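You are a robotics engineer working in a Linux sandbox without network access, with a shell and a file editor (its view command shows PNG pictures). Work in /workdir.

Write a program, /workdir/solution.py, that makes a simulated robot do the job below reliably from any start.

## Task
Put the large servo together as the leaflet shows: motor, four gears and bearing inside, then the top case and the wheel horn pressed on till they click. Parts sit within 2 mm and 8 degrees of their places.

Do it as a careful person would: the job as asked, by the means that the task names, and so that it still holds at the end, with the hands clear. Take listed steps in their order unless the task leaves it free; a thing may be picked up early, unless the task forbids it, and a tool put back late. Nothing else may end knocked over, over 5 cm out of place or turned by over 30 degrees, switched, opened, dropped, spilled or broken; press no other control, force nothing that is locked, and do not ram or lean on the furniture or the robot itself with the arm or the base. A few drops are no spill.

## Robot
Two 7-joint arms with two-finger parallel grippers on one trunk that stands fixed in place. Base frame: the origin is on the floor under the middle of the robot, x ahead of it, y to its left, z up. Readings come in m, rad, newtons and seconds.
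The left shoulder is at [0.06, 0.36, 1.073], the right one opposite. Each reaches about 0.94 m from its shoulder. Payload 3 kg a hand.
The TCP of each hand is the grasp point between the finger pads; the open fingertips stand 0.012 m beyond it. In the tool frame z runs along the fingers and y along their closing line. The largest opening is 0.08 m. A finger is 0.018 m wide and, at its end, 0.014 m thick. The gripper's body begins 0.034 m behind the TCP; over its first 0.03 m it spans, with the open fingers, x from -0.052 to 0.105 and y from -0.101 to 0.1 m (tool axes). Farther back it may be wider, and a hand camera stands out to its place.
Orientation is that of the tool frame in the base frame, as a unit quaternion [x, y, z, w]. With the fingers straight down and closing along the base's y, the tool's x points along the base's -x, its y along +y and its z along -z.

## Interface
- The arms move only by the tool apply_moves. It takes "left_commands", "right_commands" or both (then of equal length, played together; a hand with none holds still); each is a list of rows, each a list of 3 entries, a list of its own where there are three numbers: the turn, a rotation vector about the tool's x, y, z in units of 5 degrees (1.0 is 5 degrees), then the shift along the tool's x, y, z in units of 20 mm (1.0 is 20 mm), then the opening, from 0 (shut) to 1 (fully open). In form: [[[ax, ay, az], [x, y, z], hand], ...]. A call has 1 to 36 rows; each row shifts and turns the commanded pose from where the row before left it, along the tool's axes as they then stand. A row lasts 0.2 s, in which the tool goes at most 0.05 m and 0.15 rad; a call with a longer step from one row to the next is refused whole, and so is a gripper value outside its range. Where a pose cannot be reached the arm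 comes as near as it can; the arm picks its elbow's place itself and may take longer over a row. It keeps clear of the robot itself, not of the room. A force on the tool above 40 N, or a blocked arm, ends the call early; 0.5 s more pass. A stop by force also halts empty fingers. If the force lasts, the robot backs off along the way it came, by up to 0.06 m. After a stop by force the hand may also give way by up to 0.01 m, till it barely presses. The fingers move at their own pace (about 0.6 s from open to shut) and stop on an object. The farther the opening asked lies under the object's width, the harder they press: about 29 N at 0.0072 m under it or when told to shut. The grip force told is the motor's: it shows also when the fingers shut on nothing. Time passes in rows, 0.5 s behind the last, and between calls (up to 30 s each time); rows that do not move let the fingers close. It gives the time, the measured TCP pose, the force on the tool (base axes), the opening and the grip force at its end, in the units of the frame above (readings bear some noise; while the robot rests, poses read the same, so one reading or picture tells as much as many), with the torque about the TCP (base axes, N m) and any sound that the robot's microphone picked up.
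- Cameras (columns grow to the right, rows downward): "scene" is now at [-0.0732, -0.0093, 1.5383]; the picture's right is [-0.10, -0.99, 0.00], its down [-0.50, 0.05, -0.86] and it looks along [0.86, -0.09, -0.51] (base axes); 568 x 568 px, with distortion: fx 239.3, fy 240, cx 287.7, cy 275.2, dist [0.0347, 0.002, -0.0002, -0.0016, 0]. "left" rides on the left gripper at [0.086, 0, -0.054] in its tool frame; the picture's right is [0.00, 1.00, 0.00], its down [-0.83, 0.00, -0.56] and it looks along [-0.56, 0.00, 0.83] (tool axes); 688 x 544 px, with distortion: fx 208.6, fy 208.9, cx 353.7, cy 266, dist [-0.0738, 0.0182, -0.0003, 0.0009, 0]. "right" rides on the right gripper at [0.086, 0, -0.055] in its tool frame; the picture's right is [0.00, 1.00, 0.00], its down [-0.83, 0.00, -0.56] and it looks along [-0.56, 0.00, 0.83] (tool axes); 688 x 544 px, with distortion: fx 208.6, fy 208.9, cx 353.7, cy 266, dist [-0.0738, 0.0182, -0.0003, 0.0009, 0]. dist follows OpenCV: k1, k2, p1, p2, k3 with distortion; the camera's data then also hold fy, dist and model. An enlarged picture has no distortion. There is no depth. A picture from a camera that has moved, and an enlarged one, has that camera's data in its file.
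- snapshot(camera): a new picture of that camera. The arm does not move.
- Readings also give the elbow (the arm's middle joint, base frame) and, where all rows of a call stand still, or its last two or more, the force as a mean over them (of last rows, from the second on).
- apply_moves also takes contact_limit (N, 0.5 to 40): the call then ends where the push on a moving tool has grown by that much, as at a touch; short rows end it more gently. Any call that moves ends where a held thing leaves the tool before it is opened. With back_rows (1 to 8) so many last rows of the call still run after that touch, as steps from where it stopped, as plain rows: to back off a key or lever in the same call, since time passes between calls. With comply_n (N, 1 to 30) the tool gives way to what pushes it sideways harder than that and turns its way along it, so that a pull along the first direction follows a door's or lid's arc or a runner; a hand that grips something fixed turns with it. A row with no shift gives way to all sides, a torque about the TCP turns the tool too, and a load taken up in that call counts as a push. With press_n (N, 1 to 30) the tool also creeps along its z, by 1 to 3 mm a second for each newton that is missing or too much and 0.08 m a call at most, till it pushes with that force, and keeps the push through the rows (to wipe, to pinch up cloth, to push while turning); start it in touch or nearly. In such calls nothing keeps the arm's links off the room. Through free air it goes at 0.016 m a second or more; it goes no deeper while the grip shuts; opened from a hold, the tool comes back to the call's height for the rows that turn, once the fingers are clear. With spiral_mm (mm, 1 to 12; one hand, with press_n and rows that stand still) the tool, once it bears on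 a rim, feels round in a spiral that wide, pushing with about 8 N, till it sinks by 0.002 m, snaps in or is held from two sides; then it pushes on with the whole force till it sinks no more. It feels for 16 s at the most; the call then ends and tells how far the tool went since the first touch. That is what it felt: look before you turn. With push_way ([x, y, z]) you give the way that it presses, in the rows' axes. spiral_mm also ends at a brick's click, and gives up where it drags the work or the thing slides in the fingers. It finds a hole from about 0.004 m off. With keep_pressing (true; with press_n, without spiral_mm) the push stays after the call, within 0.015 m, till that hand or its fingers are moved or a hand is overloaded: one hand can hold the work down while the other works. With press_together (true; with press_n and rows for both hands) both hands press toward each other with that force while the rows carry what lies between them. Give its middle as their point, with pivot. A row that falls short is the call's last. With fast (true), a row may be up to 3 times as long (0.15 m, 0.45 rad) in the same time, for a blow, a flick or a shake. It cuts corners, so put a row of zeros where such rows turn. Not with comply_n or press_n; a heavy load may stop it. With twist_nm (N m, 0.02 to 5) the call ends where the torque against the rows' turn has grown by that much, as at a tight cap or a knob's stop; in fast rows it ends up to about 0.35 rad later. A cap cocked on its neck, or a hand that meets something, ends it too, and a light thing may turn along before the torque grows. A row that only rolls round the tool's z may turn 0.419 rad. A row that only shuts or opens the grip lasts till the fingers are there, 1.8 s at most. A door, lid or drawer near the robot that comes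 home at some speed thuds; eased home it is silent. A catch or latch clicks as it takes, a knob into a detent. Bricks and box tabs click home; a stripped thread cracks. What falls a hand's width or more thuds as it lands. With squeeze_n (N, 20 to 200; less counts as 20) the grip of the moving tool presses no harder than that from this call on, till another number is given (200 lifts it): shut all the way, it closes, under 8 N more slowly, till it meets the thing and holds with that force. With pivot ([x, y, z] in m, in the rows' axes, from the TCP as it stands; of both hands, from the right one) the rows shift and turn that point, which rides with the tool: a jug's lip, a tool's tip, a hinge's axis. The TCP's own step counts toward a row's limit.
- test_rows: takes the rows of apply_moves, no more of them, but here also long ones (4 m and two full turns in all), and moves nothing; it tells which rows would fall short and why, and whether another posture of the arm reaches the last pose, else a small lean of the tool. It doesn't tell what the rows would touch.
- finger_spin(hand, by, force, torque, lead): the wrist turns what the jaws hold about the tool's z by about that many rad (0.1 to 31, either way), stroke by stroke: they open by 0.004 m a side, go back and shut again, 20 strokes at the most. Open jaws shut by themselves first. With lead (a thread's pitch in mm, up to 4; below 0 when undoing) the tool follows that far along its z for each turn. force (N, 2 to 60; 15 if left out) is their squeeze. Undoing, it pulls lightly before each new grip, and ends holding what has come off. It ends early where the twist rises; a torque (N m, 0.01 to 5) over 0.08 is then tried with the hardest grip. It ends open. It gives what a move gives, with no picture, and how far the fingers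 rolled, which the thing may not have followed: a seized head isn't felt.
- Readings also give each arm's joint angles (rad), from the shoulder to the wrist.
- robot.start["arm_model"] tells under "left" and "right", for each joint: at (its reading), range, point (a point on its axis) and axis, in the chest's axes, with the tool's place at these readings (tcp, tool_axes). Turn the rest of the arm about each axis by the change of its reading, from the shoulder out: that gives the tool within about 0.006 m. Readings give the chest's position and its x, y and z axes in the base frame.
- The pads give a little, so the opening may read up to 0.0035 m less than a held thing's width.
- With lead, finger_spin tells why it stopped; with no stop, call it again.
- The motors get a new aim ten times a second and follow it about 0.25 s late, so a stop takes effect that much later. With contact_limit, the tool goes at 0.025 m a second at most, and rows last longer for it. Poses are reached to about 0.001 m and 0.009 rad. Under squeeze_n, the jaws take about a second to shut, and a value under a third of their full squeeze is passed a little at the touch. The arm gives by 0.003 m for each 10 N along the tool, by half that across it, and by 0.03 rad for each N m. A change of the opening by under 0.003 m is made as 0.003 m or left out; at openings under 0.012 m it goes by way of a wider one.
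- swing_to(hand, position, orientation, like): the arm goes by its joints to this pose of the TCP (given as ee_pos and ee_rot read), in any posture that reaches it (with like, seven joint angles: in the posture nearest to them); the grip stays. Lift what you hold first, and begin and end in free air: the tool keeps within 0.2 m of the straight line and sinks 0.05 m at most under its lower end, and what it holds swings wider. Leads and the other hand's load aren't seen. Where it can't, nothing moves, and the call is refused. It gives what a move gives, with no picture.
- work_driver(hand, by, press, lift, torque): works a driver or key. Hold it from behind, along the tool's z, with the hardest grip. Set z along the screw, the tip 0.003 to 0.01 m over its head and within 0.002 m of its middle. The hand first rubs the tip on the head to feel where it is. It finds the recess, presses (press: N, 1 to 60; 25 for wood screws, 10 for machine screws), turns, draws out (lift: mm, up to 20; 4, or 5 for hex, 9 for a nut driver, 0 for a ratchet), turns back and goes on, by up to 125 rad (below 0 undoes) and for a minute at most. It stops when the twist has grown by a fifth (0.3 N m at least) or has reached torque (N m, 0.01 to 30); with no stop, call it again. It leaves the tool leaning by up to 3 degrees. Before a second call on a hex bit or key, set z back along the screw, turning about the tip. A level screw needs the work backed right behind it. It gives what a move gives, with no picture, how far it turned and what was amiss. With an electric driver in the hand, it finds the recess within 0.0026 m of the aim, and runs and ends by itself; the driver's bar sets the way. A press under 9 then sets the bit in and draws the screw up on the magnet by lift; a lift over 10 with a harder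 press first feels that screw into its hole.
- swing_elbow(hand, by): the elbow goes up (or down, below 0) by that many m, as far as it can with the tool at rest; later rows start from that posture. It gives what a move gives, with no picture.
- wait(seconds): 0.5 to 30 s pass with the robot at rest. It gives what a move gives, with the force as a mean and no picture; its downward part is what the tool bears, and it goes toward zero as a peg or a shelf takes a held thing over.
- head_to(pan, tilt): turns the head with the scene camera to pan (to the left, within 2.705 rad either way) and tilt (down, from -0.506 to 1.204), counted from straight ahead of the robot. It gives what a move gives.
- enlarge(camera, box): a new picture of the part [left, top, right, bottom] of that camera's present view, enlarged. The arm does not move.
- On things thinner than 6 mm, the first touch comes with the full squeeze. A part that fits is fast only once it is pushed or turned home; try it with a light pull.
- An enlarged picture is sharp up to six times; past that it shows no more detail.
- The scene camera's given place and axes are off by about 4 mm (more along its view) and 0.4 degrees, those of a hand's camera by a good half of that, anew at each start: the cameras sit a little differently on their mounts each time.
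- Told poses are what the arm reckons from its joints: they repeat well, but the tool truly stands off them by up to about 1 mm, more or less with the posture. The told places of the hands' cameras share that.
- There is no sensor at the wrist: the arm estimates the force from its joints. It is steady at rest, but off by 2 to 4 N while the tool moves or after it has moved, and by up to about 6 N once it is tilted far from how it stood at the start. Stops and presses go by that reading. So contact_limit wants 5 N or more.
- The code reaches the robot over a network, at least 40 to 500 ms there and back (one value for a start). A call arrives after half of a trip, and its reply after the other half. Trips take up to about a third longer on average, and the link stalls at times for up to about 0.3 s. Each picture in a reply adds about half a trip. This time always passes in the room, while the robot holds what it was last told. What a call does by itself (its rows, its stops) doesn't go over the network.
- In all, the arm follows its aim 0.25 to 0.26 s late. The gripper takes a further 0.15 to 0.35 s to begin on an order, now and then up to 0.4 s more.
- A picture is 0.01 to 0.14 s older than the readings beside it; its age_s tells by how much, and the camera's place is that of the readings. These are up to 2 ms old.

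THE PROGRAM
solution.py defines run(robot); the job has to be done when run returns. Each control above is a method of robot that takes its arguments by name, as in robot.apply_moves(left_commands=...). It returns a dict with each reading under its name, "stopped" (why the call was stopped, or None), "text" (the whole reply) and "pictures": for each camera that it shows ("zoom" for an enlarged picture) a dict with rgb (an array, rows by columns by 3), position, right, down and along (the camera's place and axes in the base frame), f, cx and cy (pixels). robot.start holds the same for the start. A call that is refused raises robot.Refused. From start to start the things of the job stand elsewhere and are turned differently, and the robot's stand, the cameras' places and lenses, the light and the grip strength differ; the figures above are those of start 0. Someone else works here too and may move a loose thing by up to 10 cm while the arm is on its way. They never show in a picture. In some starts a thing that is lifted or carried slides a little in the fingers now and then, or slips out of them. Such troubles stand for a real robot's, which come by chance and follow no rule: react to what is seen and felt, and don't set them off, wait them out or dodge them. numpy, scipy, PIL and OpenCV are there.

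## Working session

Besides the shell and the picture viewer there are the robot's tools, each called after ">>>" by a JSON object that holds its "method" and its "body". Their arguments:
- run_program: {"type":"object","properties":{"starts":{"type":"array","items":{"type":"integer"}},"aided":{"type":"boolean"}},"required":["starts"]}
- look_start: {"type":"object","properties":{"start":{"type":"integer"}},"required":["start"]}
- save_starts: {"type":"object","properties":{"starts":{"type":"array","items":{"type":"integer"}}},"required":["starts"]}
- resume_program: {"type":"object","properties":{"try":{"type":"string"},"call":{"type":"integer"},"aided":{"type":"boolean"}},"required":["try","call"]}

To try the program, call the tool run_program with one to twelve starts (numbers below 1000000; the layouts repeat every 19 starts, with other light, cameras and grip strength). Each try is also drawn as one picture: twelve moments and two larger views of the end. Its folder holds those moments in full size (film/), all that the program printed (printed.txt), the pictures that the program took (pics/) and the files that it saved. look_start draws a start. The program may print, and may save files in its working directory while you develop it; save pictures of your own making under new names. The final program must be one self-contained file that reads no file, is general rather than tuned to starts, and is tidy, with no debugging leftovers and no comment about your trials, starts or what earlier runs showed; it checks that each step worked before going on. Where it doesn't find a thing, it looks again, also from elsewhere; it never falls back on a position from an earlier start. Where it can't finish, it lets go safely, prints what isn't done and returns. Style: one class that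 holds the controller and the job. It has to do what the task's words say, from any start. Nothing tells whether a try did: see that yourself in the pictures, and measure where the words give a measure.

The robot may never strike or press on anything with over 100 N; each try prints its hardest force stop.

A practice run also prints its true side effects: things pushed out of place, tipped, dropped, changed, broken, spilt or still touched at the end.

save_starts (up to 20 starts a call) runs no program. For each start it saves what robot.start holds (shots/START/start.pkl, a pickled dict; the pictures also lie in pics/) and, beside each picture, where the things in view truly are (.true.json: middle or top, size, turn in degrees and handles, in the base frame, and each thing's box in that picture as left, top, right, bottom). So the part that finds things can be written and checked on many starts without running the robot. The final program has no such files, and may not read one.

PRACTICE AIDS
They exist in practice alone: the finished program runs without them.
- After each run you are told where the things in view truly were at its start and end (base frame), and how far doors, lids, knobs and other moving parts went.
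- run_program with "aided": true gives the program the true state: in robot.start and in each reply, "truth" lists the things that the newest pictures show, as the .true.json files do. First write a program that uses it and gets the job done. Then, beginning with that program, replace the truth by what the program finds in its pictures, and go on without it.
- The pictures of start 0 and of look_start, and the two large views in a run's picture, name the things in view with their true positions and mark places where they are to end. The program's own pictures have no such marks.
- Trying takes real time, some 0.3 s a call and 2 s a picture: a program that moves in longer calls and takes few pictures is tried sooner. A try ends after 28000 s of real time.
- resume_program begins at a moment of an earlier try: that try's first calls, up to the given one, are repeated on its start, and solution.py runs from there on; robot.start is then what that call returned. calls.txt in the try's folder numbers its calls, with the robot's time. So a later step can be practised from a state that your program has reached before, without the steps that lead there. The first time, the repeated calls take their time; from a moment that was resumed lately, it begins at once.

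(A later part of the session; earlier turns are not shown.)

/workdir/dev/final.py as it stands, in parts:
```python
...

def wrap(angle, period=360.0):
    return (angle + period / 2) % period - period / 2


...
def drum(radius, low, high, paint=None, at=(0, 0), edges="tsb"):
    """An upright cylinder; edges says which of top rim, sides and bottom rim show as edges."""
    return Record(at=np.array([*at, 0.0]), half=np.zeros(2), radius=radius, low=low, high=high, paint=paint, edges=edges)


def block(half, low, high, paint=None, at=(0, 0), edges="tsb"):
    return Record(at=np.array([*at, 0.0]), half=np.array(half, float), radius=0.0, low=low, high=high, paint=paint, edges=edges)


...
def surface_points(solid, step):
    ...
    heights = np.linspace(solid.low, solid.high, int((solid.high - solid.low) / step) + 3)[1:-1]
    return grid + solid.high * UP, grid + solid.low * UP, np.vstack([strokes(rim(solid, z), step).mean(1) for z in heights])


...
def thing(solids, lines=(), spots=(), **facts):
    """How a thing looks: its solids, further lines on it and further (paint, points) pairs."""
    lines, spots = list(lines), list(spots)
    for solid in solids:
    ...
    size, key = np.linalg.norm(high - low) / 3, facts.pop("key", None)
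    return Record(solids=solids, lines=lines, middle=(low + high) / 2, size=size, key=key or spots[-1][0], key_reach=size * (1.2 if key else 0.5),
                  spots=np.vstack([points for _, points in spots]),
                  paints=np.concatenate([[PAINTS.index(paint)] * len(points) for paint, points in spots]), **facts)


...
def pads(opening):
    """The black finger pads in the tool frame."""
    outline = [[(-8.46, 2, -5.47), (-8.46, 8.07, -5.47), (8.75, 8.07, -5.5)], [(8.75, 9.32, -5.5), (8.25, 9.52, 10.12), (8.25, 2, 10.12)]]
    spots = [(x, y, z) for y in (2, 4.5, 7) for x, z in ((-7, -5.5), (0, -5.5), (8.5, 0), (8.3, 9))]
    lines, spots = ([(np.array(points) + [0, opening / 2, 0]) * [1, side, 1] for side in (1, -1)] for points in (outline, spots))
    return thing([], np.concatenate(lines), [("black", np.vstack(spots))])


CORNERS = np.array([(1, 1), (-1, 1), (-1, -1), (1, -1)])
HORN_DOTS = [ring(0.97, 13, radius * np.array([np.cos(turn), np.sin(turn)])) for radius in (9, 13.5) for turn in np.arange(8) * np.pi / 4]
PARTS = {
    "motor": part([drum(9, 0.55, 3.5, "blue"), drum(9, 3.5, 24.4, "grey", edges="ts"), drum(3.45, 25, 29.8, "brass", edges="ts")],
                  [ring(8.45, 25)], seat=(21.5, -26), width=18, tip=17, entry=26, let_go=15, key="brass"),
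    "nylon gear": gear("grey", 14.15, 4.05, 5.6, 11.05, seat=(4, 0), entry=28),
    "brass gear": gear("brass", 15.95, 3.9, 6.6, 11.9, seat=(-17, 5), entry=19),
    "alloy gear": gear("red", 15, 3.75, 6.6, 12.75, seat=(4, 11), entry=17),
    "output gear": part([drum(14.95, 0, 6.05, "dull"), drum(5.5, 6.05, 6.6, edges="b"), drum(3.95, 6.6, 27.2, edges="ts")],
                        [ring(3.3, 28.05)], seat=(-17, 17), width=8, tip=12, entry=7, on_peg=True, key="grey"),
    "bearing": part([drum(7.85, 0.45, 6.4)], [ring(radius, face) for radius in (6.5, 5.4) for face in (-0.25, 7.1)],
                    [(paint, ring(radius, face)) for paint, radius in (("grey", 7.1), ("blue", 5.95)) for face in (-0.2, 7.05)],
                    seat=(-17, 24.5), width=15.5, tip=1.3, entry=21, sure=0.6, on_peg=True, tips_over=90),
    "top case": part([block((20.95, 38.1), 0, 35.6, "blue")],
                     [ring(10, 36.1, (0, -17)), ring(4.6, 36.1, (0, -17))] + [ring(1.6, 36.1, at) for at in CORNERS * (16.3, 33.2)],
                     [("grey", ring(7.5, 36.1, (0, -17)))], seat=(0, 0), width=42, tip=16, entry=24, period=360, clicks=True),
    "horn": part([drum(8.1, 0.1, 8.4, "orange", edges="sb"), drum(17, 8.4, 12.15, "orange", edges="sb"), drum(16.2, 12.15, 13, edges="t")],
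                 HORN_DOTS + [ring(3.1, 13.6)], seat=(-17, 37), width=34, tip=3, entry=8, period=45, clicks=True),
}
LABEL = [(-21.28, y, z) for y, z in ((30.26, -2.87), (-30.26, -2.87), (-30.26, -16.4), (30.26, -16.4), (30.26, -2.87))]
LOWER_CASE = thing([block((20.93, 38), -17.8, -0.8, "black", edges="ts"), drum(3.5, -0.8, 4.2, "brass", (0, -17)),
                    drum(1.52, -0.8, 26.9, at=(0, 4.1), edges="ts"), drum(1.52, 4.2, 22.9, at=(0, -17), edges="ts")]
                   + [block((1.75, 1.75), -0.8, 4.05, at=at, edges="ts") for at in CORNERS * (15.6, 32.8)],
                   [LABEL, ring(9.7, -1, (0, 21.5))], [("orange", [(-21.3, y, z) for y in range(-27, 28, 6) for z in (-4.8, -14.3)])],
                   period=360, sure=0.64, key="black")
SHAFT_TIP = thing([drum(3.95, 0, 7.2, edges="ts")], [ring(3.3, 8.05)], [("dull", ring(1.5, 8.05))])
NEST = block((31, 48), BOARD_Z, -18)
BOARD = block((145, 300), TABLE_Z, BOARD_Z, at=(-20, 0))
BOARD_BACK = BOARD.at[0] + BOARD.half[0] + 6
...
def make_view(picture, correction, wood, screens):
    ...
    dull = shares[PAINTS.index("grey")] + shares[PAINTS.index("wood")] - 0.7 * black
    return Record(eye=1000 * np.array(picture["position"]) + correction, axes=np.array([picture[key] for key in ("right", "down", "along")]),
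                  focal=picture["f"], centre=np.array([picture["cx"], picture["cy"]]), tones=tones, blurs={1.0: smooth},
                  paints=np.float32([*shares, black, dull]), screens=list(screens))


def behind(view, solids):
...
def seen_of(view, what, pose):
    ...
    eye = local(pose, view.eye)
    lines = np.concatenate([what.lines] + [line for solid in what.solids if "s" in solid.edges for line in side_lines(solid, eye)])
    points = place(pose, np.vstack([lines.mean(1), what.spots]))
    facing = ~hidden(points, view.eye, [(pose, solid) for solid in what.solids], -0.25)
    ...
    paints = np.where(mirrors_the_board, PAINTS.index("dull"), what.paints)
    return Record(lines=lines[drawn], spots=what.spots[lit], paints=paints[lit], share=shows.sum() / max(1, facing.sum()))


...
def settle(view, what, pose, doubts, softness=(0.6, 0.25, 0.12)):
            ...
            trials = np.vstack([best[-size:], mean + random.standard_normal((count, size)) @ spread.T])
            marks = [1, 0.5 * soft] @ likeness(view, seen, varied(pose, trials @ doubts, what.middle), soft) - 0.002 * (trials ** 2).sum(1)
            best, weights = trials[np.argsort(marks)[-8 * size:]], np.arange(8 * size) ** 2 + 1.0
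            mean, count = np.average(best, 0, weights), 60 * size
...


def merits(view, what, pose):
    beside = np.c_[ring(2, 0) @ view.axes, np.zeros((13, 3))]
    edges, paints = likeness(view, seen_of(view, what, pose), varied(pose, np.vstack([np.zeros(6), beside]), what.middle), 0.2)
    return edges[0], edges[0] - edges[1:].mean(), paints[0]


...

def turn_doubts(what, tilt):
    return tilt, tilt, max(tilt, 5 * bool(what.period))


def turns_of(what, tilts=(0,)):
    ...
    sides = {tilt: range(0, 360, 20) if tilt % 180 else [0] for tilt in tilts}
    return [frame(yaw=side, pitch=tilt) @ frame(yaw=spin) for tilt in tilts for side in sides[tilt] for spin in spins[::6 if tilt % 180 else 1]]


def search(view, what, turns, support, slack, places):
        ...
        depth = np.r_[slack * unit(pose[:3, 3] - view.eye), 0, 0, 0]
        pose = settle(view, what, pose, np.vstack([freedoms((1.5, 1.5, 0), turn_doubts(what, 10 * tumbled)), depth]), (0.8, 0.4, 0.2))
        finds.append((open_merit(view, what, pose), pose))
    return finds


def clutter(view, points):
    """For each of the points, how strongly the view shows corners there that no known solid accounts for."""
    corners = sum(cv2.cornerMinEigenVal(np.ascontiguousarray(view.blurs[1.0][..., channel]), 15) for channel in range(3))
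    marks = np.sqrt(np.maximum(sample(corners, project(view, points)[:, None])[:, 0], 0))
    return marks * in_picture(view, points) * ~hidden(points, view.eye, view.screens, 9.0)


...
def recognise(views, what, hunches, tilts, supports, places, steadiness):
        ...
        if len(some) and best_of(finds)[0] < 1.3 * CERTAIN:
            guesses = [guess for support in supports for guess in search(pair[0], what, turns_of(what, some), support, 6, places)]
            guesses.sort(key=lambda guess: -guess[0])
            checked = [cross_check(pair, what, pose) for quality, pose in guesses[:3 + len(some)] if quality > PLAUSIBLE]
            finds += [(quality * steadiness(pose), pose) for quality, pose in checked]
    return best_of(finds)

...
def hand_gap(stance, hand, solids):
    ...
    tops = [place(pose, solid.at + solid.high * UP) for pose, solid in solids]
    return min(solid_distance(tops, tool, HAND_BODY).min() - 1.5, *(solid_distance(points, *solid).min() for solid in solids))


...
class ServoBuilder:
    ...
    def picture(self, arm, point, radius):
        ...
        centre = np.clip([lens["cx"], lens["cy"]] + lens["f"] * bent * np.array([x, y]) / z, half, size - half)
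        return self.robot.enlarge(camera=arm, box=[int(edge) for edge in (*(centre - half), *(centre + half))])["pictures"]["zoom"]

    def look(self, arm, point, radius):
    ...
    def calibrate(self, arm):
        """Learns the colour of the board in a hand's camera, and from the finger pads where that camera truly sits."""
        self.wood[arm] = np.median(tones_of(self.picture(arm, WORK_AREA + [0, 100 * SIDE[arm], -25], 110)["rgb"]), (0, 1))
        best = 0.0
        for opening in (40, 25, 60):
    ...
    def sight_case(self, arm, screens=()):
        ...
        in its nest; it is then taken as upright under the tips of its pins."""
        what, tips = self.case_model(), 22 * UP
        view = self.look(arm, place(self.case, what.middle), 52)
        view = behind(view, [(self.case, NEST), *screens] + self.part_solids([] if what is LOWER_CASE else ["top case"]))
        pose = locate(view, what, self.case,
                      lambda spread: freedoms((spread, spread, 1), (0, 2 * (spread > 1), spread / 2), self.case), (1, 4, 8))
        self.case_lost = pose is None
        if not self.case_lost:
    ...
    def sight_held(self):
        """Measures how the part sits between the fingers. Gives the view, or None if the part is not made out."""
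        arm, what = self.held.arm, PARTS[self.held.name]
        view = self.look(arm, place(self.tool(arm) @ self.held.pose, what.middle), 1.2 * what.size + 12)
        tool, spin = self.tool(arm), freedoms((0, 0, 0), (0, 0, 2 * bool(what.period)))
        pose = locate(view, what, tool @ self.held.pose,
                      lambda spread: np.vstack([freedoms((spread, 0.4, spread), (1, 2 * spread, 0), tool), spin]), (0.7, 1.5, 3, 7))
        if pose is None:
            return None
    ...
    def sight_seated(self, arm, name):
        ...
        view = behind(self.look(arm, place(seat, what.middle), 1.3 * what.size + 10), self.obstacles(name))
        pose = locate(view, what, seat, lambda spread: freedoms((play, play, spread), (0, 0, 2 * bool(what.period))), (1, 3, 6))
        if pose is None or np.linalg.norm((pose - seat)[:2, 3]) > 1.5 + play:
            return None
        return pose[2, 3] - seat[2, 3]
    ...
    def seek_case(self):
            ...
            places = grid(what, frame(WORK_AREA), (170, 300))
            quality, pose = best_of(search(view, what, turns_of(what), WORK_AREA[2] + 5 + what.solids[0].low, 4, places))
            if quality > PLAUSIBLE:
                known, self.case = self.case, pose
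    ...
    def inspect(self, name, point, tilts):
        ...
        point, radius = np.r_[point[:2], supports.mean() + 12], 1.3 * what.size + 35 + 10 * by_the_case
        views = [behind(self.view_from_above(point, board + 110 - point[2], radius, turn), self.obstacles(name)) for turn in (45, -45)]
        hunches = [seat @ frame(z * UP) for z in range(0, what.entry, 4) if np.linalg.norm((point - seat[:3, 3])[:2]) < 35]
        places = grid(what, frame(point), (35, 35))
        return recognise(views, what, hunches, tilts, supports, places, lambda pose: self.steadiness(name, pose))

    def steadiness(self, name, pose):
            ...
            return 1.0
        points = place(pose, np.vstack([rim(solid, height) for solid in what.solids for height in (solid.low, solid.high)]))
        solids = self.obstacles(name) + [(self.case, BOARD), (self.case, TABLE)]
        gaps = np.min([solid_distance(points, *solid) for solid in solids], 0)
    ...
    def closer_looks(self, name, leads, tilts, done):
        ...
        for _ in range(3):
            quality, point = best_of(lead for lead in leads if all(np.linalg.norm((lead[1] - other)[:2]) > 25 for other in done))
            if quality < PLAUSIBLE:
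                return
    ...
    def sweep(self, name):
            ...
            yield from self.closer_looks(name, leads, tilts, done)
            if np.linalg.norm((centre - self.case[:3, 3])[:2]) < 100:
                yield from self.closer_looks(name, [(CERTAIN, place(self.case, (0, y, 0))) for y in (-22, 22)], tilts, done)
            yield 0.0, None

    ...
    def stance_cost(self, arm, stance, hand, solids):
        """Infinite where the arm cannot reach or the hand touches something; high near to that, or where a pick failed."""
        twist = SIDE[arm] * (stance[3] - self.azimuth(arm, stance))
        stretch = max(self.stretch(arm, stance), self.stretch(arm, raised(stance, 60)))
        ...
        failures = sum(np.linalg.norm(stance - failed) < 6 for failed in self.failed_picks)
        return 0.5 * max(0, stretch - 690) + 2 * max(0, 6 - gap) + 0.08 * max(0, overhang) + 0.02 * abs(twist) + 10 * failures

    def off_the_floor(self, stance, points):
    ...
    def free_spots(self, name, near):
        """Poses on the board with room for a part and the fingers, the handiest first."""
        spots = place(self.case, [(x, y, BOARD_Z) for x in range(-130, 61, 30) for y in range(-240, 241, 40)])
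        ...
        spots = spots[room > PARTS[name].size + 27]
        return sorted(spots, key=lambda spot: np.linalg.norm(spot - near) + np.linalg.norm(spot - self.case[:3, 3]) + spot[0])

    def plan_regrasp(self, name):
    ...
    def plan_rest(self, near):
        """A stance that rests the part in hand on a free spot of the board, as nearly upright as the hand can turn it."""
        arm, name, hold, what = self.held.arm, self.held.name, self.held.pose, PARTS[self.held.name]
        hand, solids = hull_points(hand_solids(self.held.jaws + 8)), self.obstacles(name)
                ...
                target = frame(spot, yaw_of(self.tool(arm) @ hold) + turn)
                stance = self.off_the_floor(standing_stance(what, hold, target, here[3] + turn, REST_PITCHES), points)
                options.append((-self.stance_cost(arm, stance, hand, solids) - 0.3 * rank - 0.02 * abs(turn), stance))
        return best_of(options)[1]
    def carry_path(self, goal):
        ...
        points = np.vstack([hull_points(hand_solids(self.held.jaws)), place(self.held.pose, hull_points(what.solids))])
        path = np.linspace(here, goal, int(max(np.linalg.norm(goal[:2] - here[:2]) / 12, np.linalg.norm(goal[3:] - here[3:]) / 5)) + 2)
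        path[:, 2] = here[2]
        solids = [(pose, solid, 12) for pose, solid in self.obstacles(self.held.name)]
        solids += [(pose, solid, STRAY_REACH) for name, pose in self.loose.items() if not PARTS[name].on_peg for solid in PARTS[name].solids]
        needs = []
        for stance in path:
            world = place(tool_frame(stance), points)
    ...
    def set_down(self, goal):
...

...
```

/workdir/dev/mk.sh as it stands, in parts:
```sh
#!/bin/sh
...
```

```bash
cd /workdir/dev; cp p1_sight.py p1_bak.py; cp p2_job.py p2_bak.py; cp final.py final_bak.py
cat > wrap.py <<'EOF'
import re
def sub(fn, pairs):
    s = open(fn).read()
    for a, b in pairs:
        assert s.count(a) == 1, (fn, a, s.count(a))
        s = s.replace(a, b)
    open(fn, 'w').write(s)
sub('p1_sight.py', [
('''    return Record(at=np.array([*at, 0.0]), half=np.zeros(2), radius=radius, low=low, high=high, paint=paint, edges=edges)
''','''    return Record(at=np.r_[at, 0.0], half=np.zeros(2), radius=radius, low=low, high=high, paint=paint, edges=edges)
'''),
('''    return Record(at=np.array([*at, 0.0]), half=np.array(half, float), radius=0.0, low=low, high=high, paint=paint, edges=edges)
''','''    return Record(at=np.r_[at, 0.0], half=np.float64(half), radius=0.0, low=low, high=high, paint=paint, edges=edges)
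'''),
('''    return grid + solid.high * UP, grid + solid.low * UP, np.vstack([strokes(rim(solid, z), step).mean(1) for z in heights])
''','''    sides = np.vstack([strokes(rim(solid, height), step).mean(1) for height in heights])
    return grid + solid.high * UP, grid + solid.low * UP, sides
'''),
('''    return Record(solids=solids, lines=lines, middle=(low + high) / 2, size=size, key=key or spots[-1][0], key_reach=size * (1.2 if key else 0.5),
                  spots=np.vstack([points for _, points in spots]),
                  paints=np.concatenate([[PAINTS.index(paint)] * len(points) for paint, points in spots]), **facts)
''','''    paints = np.concatenate([[PAINTS.index(paint)] * len(points) for paint, points in spots])
    return Record(solids=solids, lines=lines, spots=np.vstack([points for _, points in spots]), paints=paints,
                  middle=(low + high) / 2, size=size, key=key or spots[-1][0], key_reach=size * (1.2 if key else 0.5),
                  **facts)
'''),
('''    """How a thing looks: its solids, further lines on it and further (paint, points) pairs."""
''','''    """How a thing looks: its solids, further lines on it and further (paint, points) pairs. A search tries it only
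    near its key paint."""
'''),
('''    outline = [[(-8.46, 2, -5.47), (-8.46, 8.07, -5.47), (8.75, 8.07, -5.5)], [(8.75, 9.32, -5.5), (8.25, 9.52, 10.12), (8.25, 2, 10.12)]]
''','''    outline = [[(-8.46, 2, -5.47), (-8.46, 8.07, -5.47), (8.75, 8.07, -5.5)],
               [(8.75, 9.32, -5.5), (8.25, 9.52, 10.12), (8.25, 2, 10.12)]]
'''),
('''    lines, spots = ([(np.array(points) + [0, opening / 2, 0]) * [1, side, 1] for side in (1, -1)] for points in (outline, spots))
''','''    lines, spots = ([(np.array(points) + [0, opening / 2, 0]) * [1, side, 1] for side in (1, -1)]
                    for points in (outline, spots))
'''),
('''HORN_DOTS = [ring(0.97, 13, radius * np.array([np.cos(turn), np.sin(turn)])) for radius in (9, 13.5) for turn in np.arange(8) * np.pi / 4]
''','''HORN_DOTS = [ring(0.97, 13, radius * np.array([np.cos(turn), np.sin(turn)]))
             for radius in (9, 13.5) for turn in np.arange(8) * np.pi / 4]
'''),
('''    "motor": part([drum(9, 0.55, 3.5, "blue"), drum(9, 3.5, 24.4, "grey", edges="ts"), drum(3.45, 25, 29.8, "brass", edges="ts")],
                  [ring(8.45, 25)], seat=(21.5, -26), width=18, tip=17, entry=26, let_go=15, key="brass"),
''','''    "motor": part(
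        [drum(9, 0.55, 3.5, "blue"), drum(9, 3.5, 24.4, "grey", edges="ts"), drum(3.45, 25, 29.8, "brass", edges="ts")],
        [ring(8.45, 25)],
        seat=(21.5, -26), width=18, tip=17, entry=26, let_go=15, key="brass"),
'''),
('''    "output gear": part([drum(14.95, 0, 6.05, "dull"), drum(5.5, 6.05, 6.6, edges="b"), drum(3.95, 6.6, 27.2, edges="ts")],
                        [ring(3.3, 28.05)], seat=(-17, 17), width=8, tip=12, entry=7, on_peg=True, key="grey"),
    "bearing": part([drum(7.85, 0.45, 6.4)], [ring(radius, face) for radius in (6.5, 5.4) for face in (-0.25, 7.1)],
                    [(paint, ring(radius, face)) for paint, radius in (("grey", 7.1), ("blue", 5.95)) for face in (-0.2, 7.05)],
                    seat=(-17, 24.5), width=15.5, tip=1.3, entry=21, sure=0.6, on_peg=True, tips_over=90),
    "top case": part([block((20.95, 38.1), 0, 35.6, "blue")],
                     [ring(10, 36.1, (0, -17)), ring(4.6, 36.1, (0, -17))] + [ring(1.6, 36.1, at) for at in CORNERS * (16.3, 33.2)],
                     [("grey", ring(7.5, 36.1, (0, -17)))], seat=(0, 0), width=42, tip=16, entry=24, period=360, clicks=True),
    "horn": part([drum(8.1, 0.1, 8.4, "orange", edges="sb"), drum(17, 8.4, 12.15, "orange", edges="sb"), drum(16.2, 12.15, 13, edges="t")],
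                 HORN_DOTS + [ring(3.1, 13.6)], seat=(-17, 37), width=34, tip=3, entry=8, period=45, clicks=True),
''','''    "output gear": part(
        [drum(14.95, 0, 6.05, "dull"), drum(5.5, 6.05, 6.6, edges="b"), drum(3.95, 6.6, 27.2, edges="ts")],
        [ring(3.3, 28.05)],
        seat=(-17, 17), width=8, tip=12, entry=7, on_peg=True, key="grey"),
    "bearing": part(
        [drum(7.85, 0.45, 6.4)],
        [ring(radius, face) for radius in (6.5, 5.4) for face in (-0.25, 7.1)],
        [(paint, ring(radius, face)) for paint, radius in (("grey", 7.1), ("blue", 5.95)) for face in (-0.2, 7.05)],
        seat=(-17, 24.5), width=15.5, tip=1.3, entry=21, sure=0.6, on_peg=True, tips_over=90),
    "top case": part(
        [block((20.95, 38.1), 0, 35.6, "blue")],
        [ring(10, 36.1, (0, -17)), ring(4.6, 36.1, (0, -17))] + [ring(1.6, 36.1, at) for at in CORNERS * (16.3, 33.2)],
        [("grey", ring(7.5, 36.1, (0, -17)))],
        seat=(0, 0), width=42, tip=16, entry=24, period=360, clicks=True),
    "horn": part(
        [drum(8.1, 0.1, 8.4, "orange", edges="sb"), drum(17, 8.4, 12.15, "orange", edges="sb"),
         drum(16.2, 12.15, 13, edges="t")],
        HORN_DOTS + [ring(3.1, 13.6)],
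        seat=(-17, 37), width=34, tip=3, entry=8, period=45, clicks=True),
'''),
('''LOWER_CASE = thing([block((20.93, 38), -17.8, -0.8, "black", edges="ts"), drum(3.5, -0.8, 4.2, "brass", (0, -17)),
                    drum(1.52, -0.8, 26.9, at=(0, 4.1), edges="ts"), drum(1.52, 4.2, 22.9, at=(0, -17), edges="ts")]
                   + [block((1.75, 1.75), -0.8, 4.05, at=at, edges="ts") for at in CORNERS * (15.6, 32.8)],
                   [LABEL, ring(9.7, -1, (0, 21.5))], [("orange", [(-21.3, y, z) for y in range(-27, 28, 6) for z in (-4.8, -14.3)])],
                   period=360, sure=0.64, key="black")
''','''LOWER_CASE = thing(
    [block((20.93, 38), -17.8, -0.8, "black", edges="ts"), drum(3.5, -0.8, 4.2, "brass", (0, -17)),
     drum(1.52, -0.8, 26.9, at=(0, 4.1), edges="ts"), drum(1.52, 4.2, 22.9, at=(0, -17), edges="ts")]
    + [block((1.75, 1.75), -0.8, 4.05, at=at, edges="ts") for at in CORNERS * (15.6, 32.8)],
    [LABEL, ring(9.7, -1, (0, 21.5))],
    [("orange", [(-21.3, y, z) for y in range(-27, 28, 6) for z in (-4.8, -14.3)])],
    period=360, sure=0.64, key="black")
'''),
('''    return Record(eye=1000 * np.array(picture["position"]) + correction, axes=np.array([picture[key] for key in ("right", "down", "along")]),
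                  focal=picture["f"], centre=np.array([picture["cx"], picture["cy"]]), tones=tones, blurs={1.0: smooth},
                  paints=np.float32([*shares, black, dull]), screens=list(screens))
''','''    return Record(eye=1000 * np.array(picture["position"]) + correction,
                  axes=np.array([picture[key] for key in ("right", "down", "along")]),
                  focal=picture["f"], centre=np.array([picture["cx"], picture["cy"]]),
                  tones=tones, blurs={1.0: smooth}, paints=np.float32([*shares, black, dull]), screens=list(screens))
'''),
('''    lines = np.concatenate([what.lines] + [line for solid in what.solids if "s" in solid.edges for line in side_lines(solid, eye)])
''','''    sides = [line for solid in what.solids if "s" in solid.edges for line in side_lines(solid, eye)]
    lines = np.concatenate([what.lines] + sides)
'''),
('''    return Record(lines=lines[drawn], spots=what.spots[lit], paints=paints[lit], share=shows.sum() / max(1, facing.sum()))
''','''    share = shows.sum() / max(1, facing.sum())
    return Record(lines=lines[drawn], spots=what.spots[lit], paints=paints[lit], share=share)
'''),
('''            marks = [1, 0.5 * soft] @ likeness(view, seen, varied(pose, trials @ doubts, what.middle), soft) - 0.002 * (trials ** 2).sum(1)
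''','''            poses = varied(pose, trials @ doubts, what.middle)
            marks = [1, 0.5 * soft] @ likeness(view, seen, poses, soft) - 0.002 * (trials ** 2).sum(1)
'''),
('''    edges, paints = likeness(view, seen_of(view, what, pose), varied(pose, np.vstack([np.zeros(6), beside]), what.middle), 0.2)
''','''    poses = varied(pose, np.vstack([np.zeros(6), beside]), what.middle)
    edges, paints = likeness(view, seen_of(view, what, pose), poses, 0.2)
'''),
('''    return [frame(yaw=side, pitch=tilt) @ frame(yaw=spin) for tilt in tilts for side in sides[tilt] for spin in spins[::6 if tilt % 180 else 1]]
''','''    return [frame(yaw=side, pitch=tilt) @ frame(yaw=spin)
            for tilt in tilts for side in sides[tilt] for spin in spins[::6 if tilt % 180 else 1]]
'''),
('''        pose = settle(view, what, pose, np.vstack([freedoms((1.5, 1.5, 0), turn_doubts(what, 10 * tumbled)), depth]), (0.8, 0.4, 0.2))
''','''        doubts = np.vstack([freedoms((1.5, 1.5, 0), turn_doubts(what, 10 * tumbled)), depth])
        pose = settle(view, what, pose, doubts, (0.8, 0.4, 0.2))
'''),
('''    corners = sum(cv2.cornerMinEigenVal(np.ascontiguousarray(view.blurs[1.0][..., channel]), 15) for channel in range(3))
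''','''    corners = sum(cv2.cornerMinEigenVal(channel, 15) for channel in cv2.split(view.blurs[1.0]))
'''),
('''            guesses = [guess for support in supports for guess in search(pair[0], what, turns_of(what, some), support, 6, places)]
''','''            turns = turns_of(what, some)
            guesses = [guess for support in supports for guess in search(pair[0], what, turns, support, 6, places)]
'''),
('''            checked = [cross_check(pair, what, pose) for quality, pose in guesses[:3 + len(some)] if quality > PLAUSIBLE]
''','''            checked = [cross_check(pair, what, pose) for mark, pose in guesses[:3 + len(some)] if mark > PLAUSIBLE]
'''),
])
sub('p2_job.py', [
('''    return min(solid_distance(tops, tool, HAND_BODY).min() - 1.5, *(solid_distance(points, *solid).min() for solid in solids))
''','''    gaps = [solid_distance(points, *solid).min() for solid in solids]
    return min(solid_distance(tops, tool, HAND_BODY).min() - 1.5, *gaps)
'''),
('''        return self.robot.enlarge(camera=arm, box=[int(edge) for edge in (*(centre - half), *(centre + half))])["pictures"]["zoom"]
''','''        box = [int(edge) for edge in (*(centre - half), *(centre + half))]
        return self.robot.enlarge(camera=arm, box=box)["pictures"]["zoom"]
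'''),
('''        self.wood[arm] = np.median(tones_of(self.picture(arm, WORK_AREA + [0, 100 * SIDE[arm], -25], 110)["rgb"]), (0, 1))
''','''        board = self.picture(arm, WORK_AREA + [0, 100 * SIDE[arm], -25], 110)
        self.wood[arm] = np.median(tones_of(board["rgb"]), (0, 1))
'''),
('''        what, tips = self.case_model(), 22 * UP
        view = self.look(arm, place(self.case, what.middle), 52)
        view = behind(view, [(self.case, NEST), *screens] + self.part_solids([] if what is LOWER_CASE else ["top case"]))
        pose = locate(view, what, self.case,
                      lambda spread: freedoms((spread, spread, 1), (0, 2 * (spread > 1), spread / 2), self.case), (1, 4, 8))
''','''        def doubts(spread):
            return freedoms((spread, spread, 1), (0, 2 * (spread > 1), spread / 2), self.case)

        what, tips = self.case_model(), 22 * UP
        view = self.look(arm, place(self.case, what.middle), 52)
        parts = self.part_solids(without=[] if what is LOWER_CASE else ["top case"])
        pose = locate(behind(view, [(self.case, NEST), *screens, *parts]), what, self.case, doubts, (1, 4, 8))
'''),
('''        arm, what = self.held.arm, PARTS[self.held.name]
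        view = self.look(arm, place(self.tool(arm) @ self.held.pose, what.middle), 1.2 * what.size + 12)
        tool, spin = self.tool(arm), freedoms((0, 0, 0), (0, 0, 2 * bool(what.period)))
        pose = locate(view, what, tool @ self.held.pose,
                      lambda spread: np.vstack([freedoms((spread, 0.4, spread), (1, 2 * spread, 0), tool), spin]), (0.7, 1.5, 3, 7))
''','''        def doubts(spread):
            return np.vstack([freedoms((spread, 0.4, spread), (1, 2 * spread, 0), tool), spin])

        arm, what = self.held.arm, PARTS[self.held.name]
        view = self.look(arm, place(self.tool(arm) @ self.held.pose, what.middle), 1.2 * what.size + 12)
        tool, spin = self.tool(arm), freedoms((0, 0, 0), turn_doubts(what, 0, spin=2))
        pose = locate(view, what, tool @ self.held.pose, doubts, (0.7, 1.5, 3, 7))
'''),
('''        pose = locate(view, what, seat, lambda spread: freedoms((play, play, spread), (0, 0, 2 * bool(what.period))), (1, 3, 6))
''','''        turns = turn_doubts(what, 0, spin=2)
        pose = locate(view, what, seat, lambda spread: freedoms((play, play, spread), turns), (1, 3, 6))
'''),
('''            quality, pose = best_of(search(view, what, turns_of(what), WORK_AREA[2] + 5 + what.solids[0].low, 4, places))
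''','''            support = WORK_AREA[2] + 5 + what.solids[0].low
            quality, pose = best_of(search(view, what, turns_of(what), support, 4, places))
'''),
('''        views = [behind(self.view_from_above(point, board + 110 - point[2], radius, turn), self.obstacles(name)) for turn in (45, -45)]
        hunches = [seat @ frame(z * UP) for z in range(0, what.entry, 4) if np.linalg.norm((point - seat[:3, 3])[:2]) < 35]
''','''        views = [behind(self.view_from_above(point, board + 110 - point[2], radius, turn), self.obstacles(name))
                 for turn in (45, -45)]
        hunches = [seat @ frame(z * UP) for z in range(0, what.entry, 4) if level_gap(point, seat[:3, 3]) < 35]
'''),
('''        points = place(pose, np.vstack([rim(solid, height) for solid in what.solids for height in (solid.low, solid.high)]))
''','''        points = place(pose, np.vstack([rim(solid, z) for solid in what.solids for z in (solid.low, solid.high)]))
'''),
('''            quality, point = best_of(lead for lead in leads if all(np.linalg.norm((lead[1] - other)[:2]) > 25 for other in done))
''','''            quality, point = best_of(lead for lead in leads if all(level_gap(lead[1], other) > 25 for other in done))
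'''),
('''            if np.linalg.norm((centre - self.case[:3, 3])[:2]) < 100:
                yield from self.closer_looks(name, [(CERTAIN, place(self.case, (0, y, 0))) for y in (-22, 22)], tilts, done)
''','''            if level_gap(centre, self.case[:3, 3]) < 100:
                in_the_case = [(CERTAIN, place(self.case, (0, y, 0))) for y in (-22, 22)]
                yield from self.closer_looks(name, in_the_case, tilts, done)
'''),
('''        """Infinite where the arm cannot reach or the hand touches something; high near to that, or where a pick failed."""
''','''        """Infinite out of reach or where the hand touches something; high near to that, or where a pick failed."""
'''),
('''        return 0.5 * max(0, stretch - 690) + 2 * max(0, 6 - gap) + 0.08 * max(0, overhang) + 0.02 * abs(twist) + 10 * failures
''','''        awkwardness = 0.5 * max(0, stretch - 690) + 2 * max(0, 6 - gap) + 0.08 * max(0, overhang) + 0.02 * abs(twist)
        return awkwardness + 10 * failures
'''),
('''        return sorted(spots, key=lambda spot: np.linalg.norm(spot - near) + np.linalg.norm(spot - self.case[:3, 3]) + spot[0])
''','''        case = self.case[:3, 3]
        return sorted(spots, key=lambda spot: np.linalg.norm(spot - near) + np.linalg.norm(spot - case) + spot[0])
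'''),
('''        """Poses on the board with room''', '''        """Places on the board with room'''),
('''                stance = self.off_the_floor(standing_stance(what, hold, target, here[3] + turn, REST_PITCHES), points)
''','''                stance = self.off_the_floor(standing_stance(what, hold, target, here[3] + turn, REST_PITCHES), points)
'''),
('''        """A stance that rests the part in hand on a free spot of the board, as nearly upright as the hand can turn it."""
''','''        """A stance that rests the part in hand on a free spot of the board, as upright as the hand can turn it."""
'''),
('''        path = np.linspace(here, goal, int(max(np.linalg.norm(goal[:2] - here[:2]) / 12, np.linalg.norm(goal[3:] - here[3:]) / 5)) + 2)
''','''        steps = max(level_gap(goal, here) / 12, np.linalg.norm(goal[3:] - here[3:]) / 5)
        path = np.linspace(here, goal, int(steps) + 2)
'''),
('''        solids += [(pose, solid, STRAY_REACH) for name, pose in self.loose.items() if not PARTS[name].on_peg for solid in PARTS[name].solids]
''','''        solids += [(pose, solid, STRAY_REACH)
                   for name, pose in self.loose.items() if not PARTS[name].on_peg for solid in PARTS[name].solids]
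'''),
('''        if self.move_load(*self.carry_path(goal), step=20) and self.move_load(raised(goal, -2.5), step=4, contact_limit=8):
            self.release()
''','''        if self.move_load(*self.carry_path(goal), step=20):
            if self.move_load(raised(goal, -2.5), step=4, contact_limit=8):
                self.release()
'''),
('''        """Measures the held part and the case; gives the stance that seats the part, or None if there is no safe one."""
''','''        """Measures the held part and the case. Gives the stance that seats the part, or None if no safe one does."""
'''),
('''            tip = settle(view, SHAFT_TIP, self.seat("output gear") @ frame(20 * UP), freedoms((0.4, 0.4, 0)), (0.25, 0.12))
''','''            tip = self.seat("output gear") @ frame(20 * UP)
            tip = settle(view, SHAFT_TIP, tip, freedoms((0.4, 0.4, 0)), (0.25, 0.12))
'''),
('''        stance[:3] = place(self.seat(name), (0, 4 * (name == "top case"), max(solid.high for solid in what.solids))) - corner
''','''        top = (0, 4 * (name == "top case"), max(solid.high for solid in what.solids))
        stance[:3] = place(self.seat(name), top) - corner
'''),
('''        if pose is None or np.linalg.norm((pose - seat)[:2, 3]) > 1.5 + play:
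''','''        if pose is None or level_gap(pose[:3, 3], seat[:3, 3]) > 1.5 + play:
'''),
])
sub('p1_sight.py', [
('''def turn_doubts(what, tilt):
    return tilt, tilt, max(tilt, 5 * bool(what.period))
''','''def turn_doubts(what, tilt, spin=5):
    """The doubts about the three axes; a spin does not show on a round thing that stands upright."""
    return tilt, tilt, max(tilt, spin * bool(what.period))
'''),
('''def wrap(angle, period=360.0):
''','''def level_gap(one, other):
    """The distance between two points as seen from above."""
    return np.linalg.norm(one[:2] - other[:2])


def wrap(angle, period=360.0):
'''),
])
EOF
python wrap.py && ./mk.sh; awk 'length($0) > 120 { print FILENAME":"FNR": "length($0)": "$0 }' p1_sight.py p2_job.py
```

```text
(no output)
```

```bash
cd /workdir/dev; cat > unused.py <<'EOF'
import ast, collections, re
src = open('final.py').read(); t = ast.parse(src)
names = collections.Counter(re.findall(r'[A-Za-z_]\w*', src))
for n in ast.walk(t):
    if isinstance(n, (ast.FunctionDef, ast.ClassDef)) and names[n.name] < 2 and n.name not in ('run', '__init__'): print('unused def', n.name)
for n in t.body:
    if isinstance(n, ast.Assign):
        for x in ast.walk(n.targets[0]):
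            if isinstance(x, ast.Name) and names[x.id] < 2: print('unused const', x.id)
for f in ast.walk(t):
    if isinstance(f, ast.FunctionDef):
        st = {x.id for x in ast.walk(f) if isinstance(x, ast.Name) and isinstance(x.ctx, ast.Store)} | {a.arg for a in f.args.args}
        ld = {x.id for x in ast.walk(f) if isinstance(x, ast.Name) and isinstance(x.ctx, ast.Load)}
        if st - ld - {'_', 'self'}: print(f.name, st - ld - {'_', 'self'})
import builtins, final
for f in ast.walk(t):
    if isinstance(f, ast.FunctionDef):
        st = {x.id for x in ast.walk(f) if isinstance(x, ast.Name) and isinstance(x.ctx, ast.Store)} | {a.arg for a in ast.walk(f) if isinstance(a, ast.arg)} | {g.name for g in ast.walk(f) if isinstance(g, (ast.FunctionDef, ast.ExceptHandler))}
        ld = {x.id for x in ast.walk(f) if isinstance(x, ast.Name) and isinstance(x.ctx, ast.Load)}
        und = {x for x in ld - st if not hasattr(final, x) and not hasattr(builtins, x)}
        if und: print('undefined?', f.name, und)
attrs = collections.Counter(re.findall(r'self\.(\w+)', src))
print([a for a, c in attrs.items() if c < 2 and not hasattr(final.ServoBuilder, a)])
EOF
python unused.py; cmp final.py ../solution.py && echo clean; ls ../runs/024_start19; tail -5 ../runs/024_start19/calls.txt
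```

```text
undefined? pixels {'poses', 'view'}
undefined? doubts {'self'}
undefined? doubts {'spin', 'tool'}
[]
clean
calls.txt
film
film.png
fits.pkl
log.txt
pics
printed.txt
solution.py
v001.pkl
v002.pkl
v003.pkl
v004.pkl
v005.pkl
v006.pkl
v007.pkl
v008.pkl
v009.pkl
v010.pkl
v011.pkl
v012.pkl
v013.pkl
v014.pkl
v015.pkl
v016.pkl
v017.pkl
v018.pkl
v019.pkl
v020.pkl
v021.pkl
v022.pkl
v023.pkl
v024.pkl
v025.pkl
v026.pkl
v027.pkl
v028.pkl
v029.pkl
v030.pkl
v031.pkl
v032.pkl
v033.pkl
v034.pkl
v035.pkl
v036.pkl
v037.pkl
v038.pkl
v039.pkl
v040.pkl
v041.pkl
v042.pkl
v043.pkl
v044.pkl
v045.pkl
v046.pkl
v047.pkl
v048.pkl
v049.pkl
v050.pkl
v051.pkl
v052.pkl
v053.pkl
v054.pkl
v055.pkl
v056.pkl
v057.pkl
v058.pkl
v059.pkl
v060.pkl
v061.pkl
v062.pkl
v063.pkl
v064.pkl
v065.pkl
v066.pkl
v067.pkl
v068.pkl
v069.pkl
v070.pkl
v071.pkl
v072.pkl
v073.pkl
v074.pkl
v075.pkl
v076.pkl
267 513.0 s apply_moves
268 514.0 s apply_moves
269 515.8 s apply_moves
270 517.8 s apply_moves
271 521.7 s apply_moves
```

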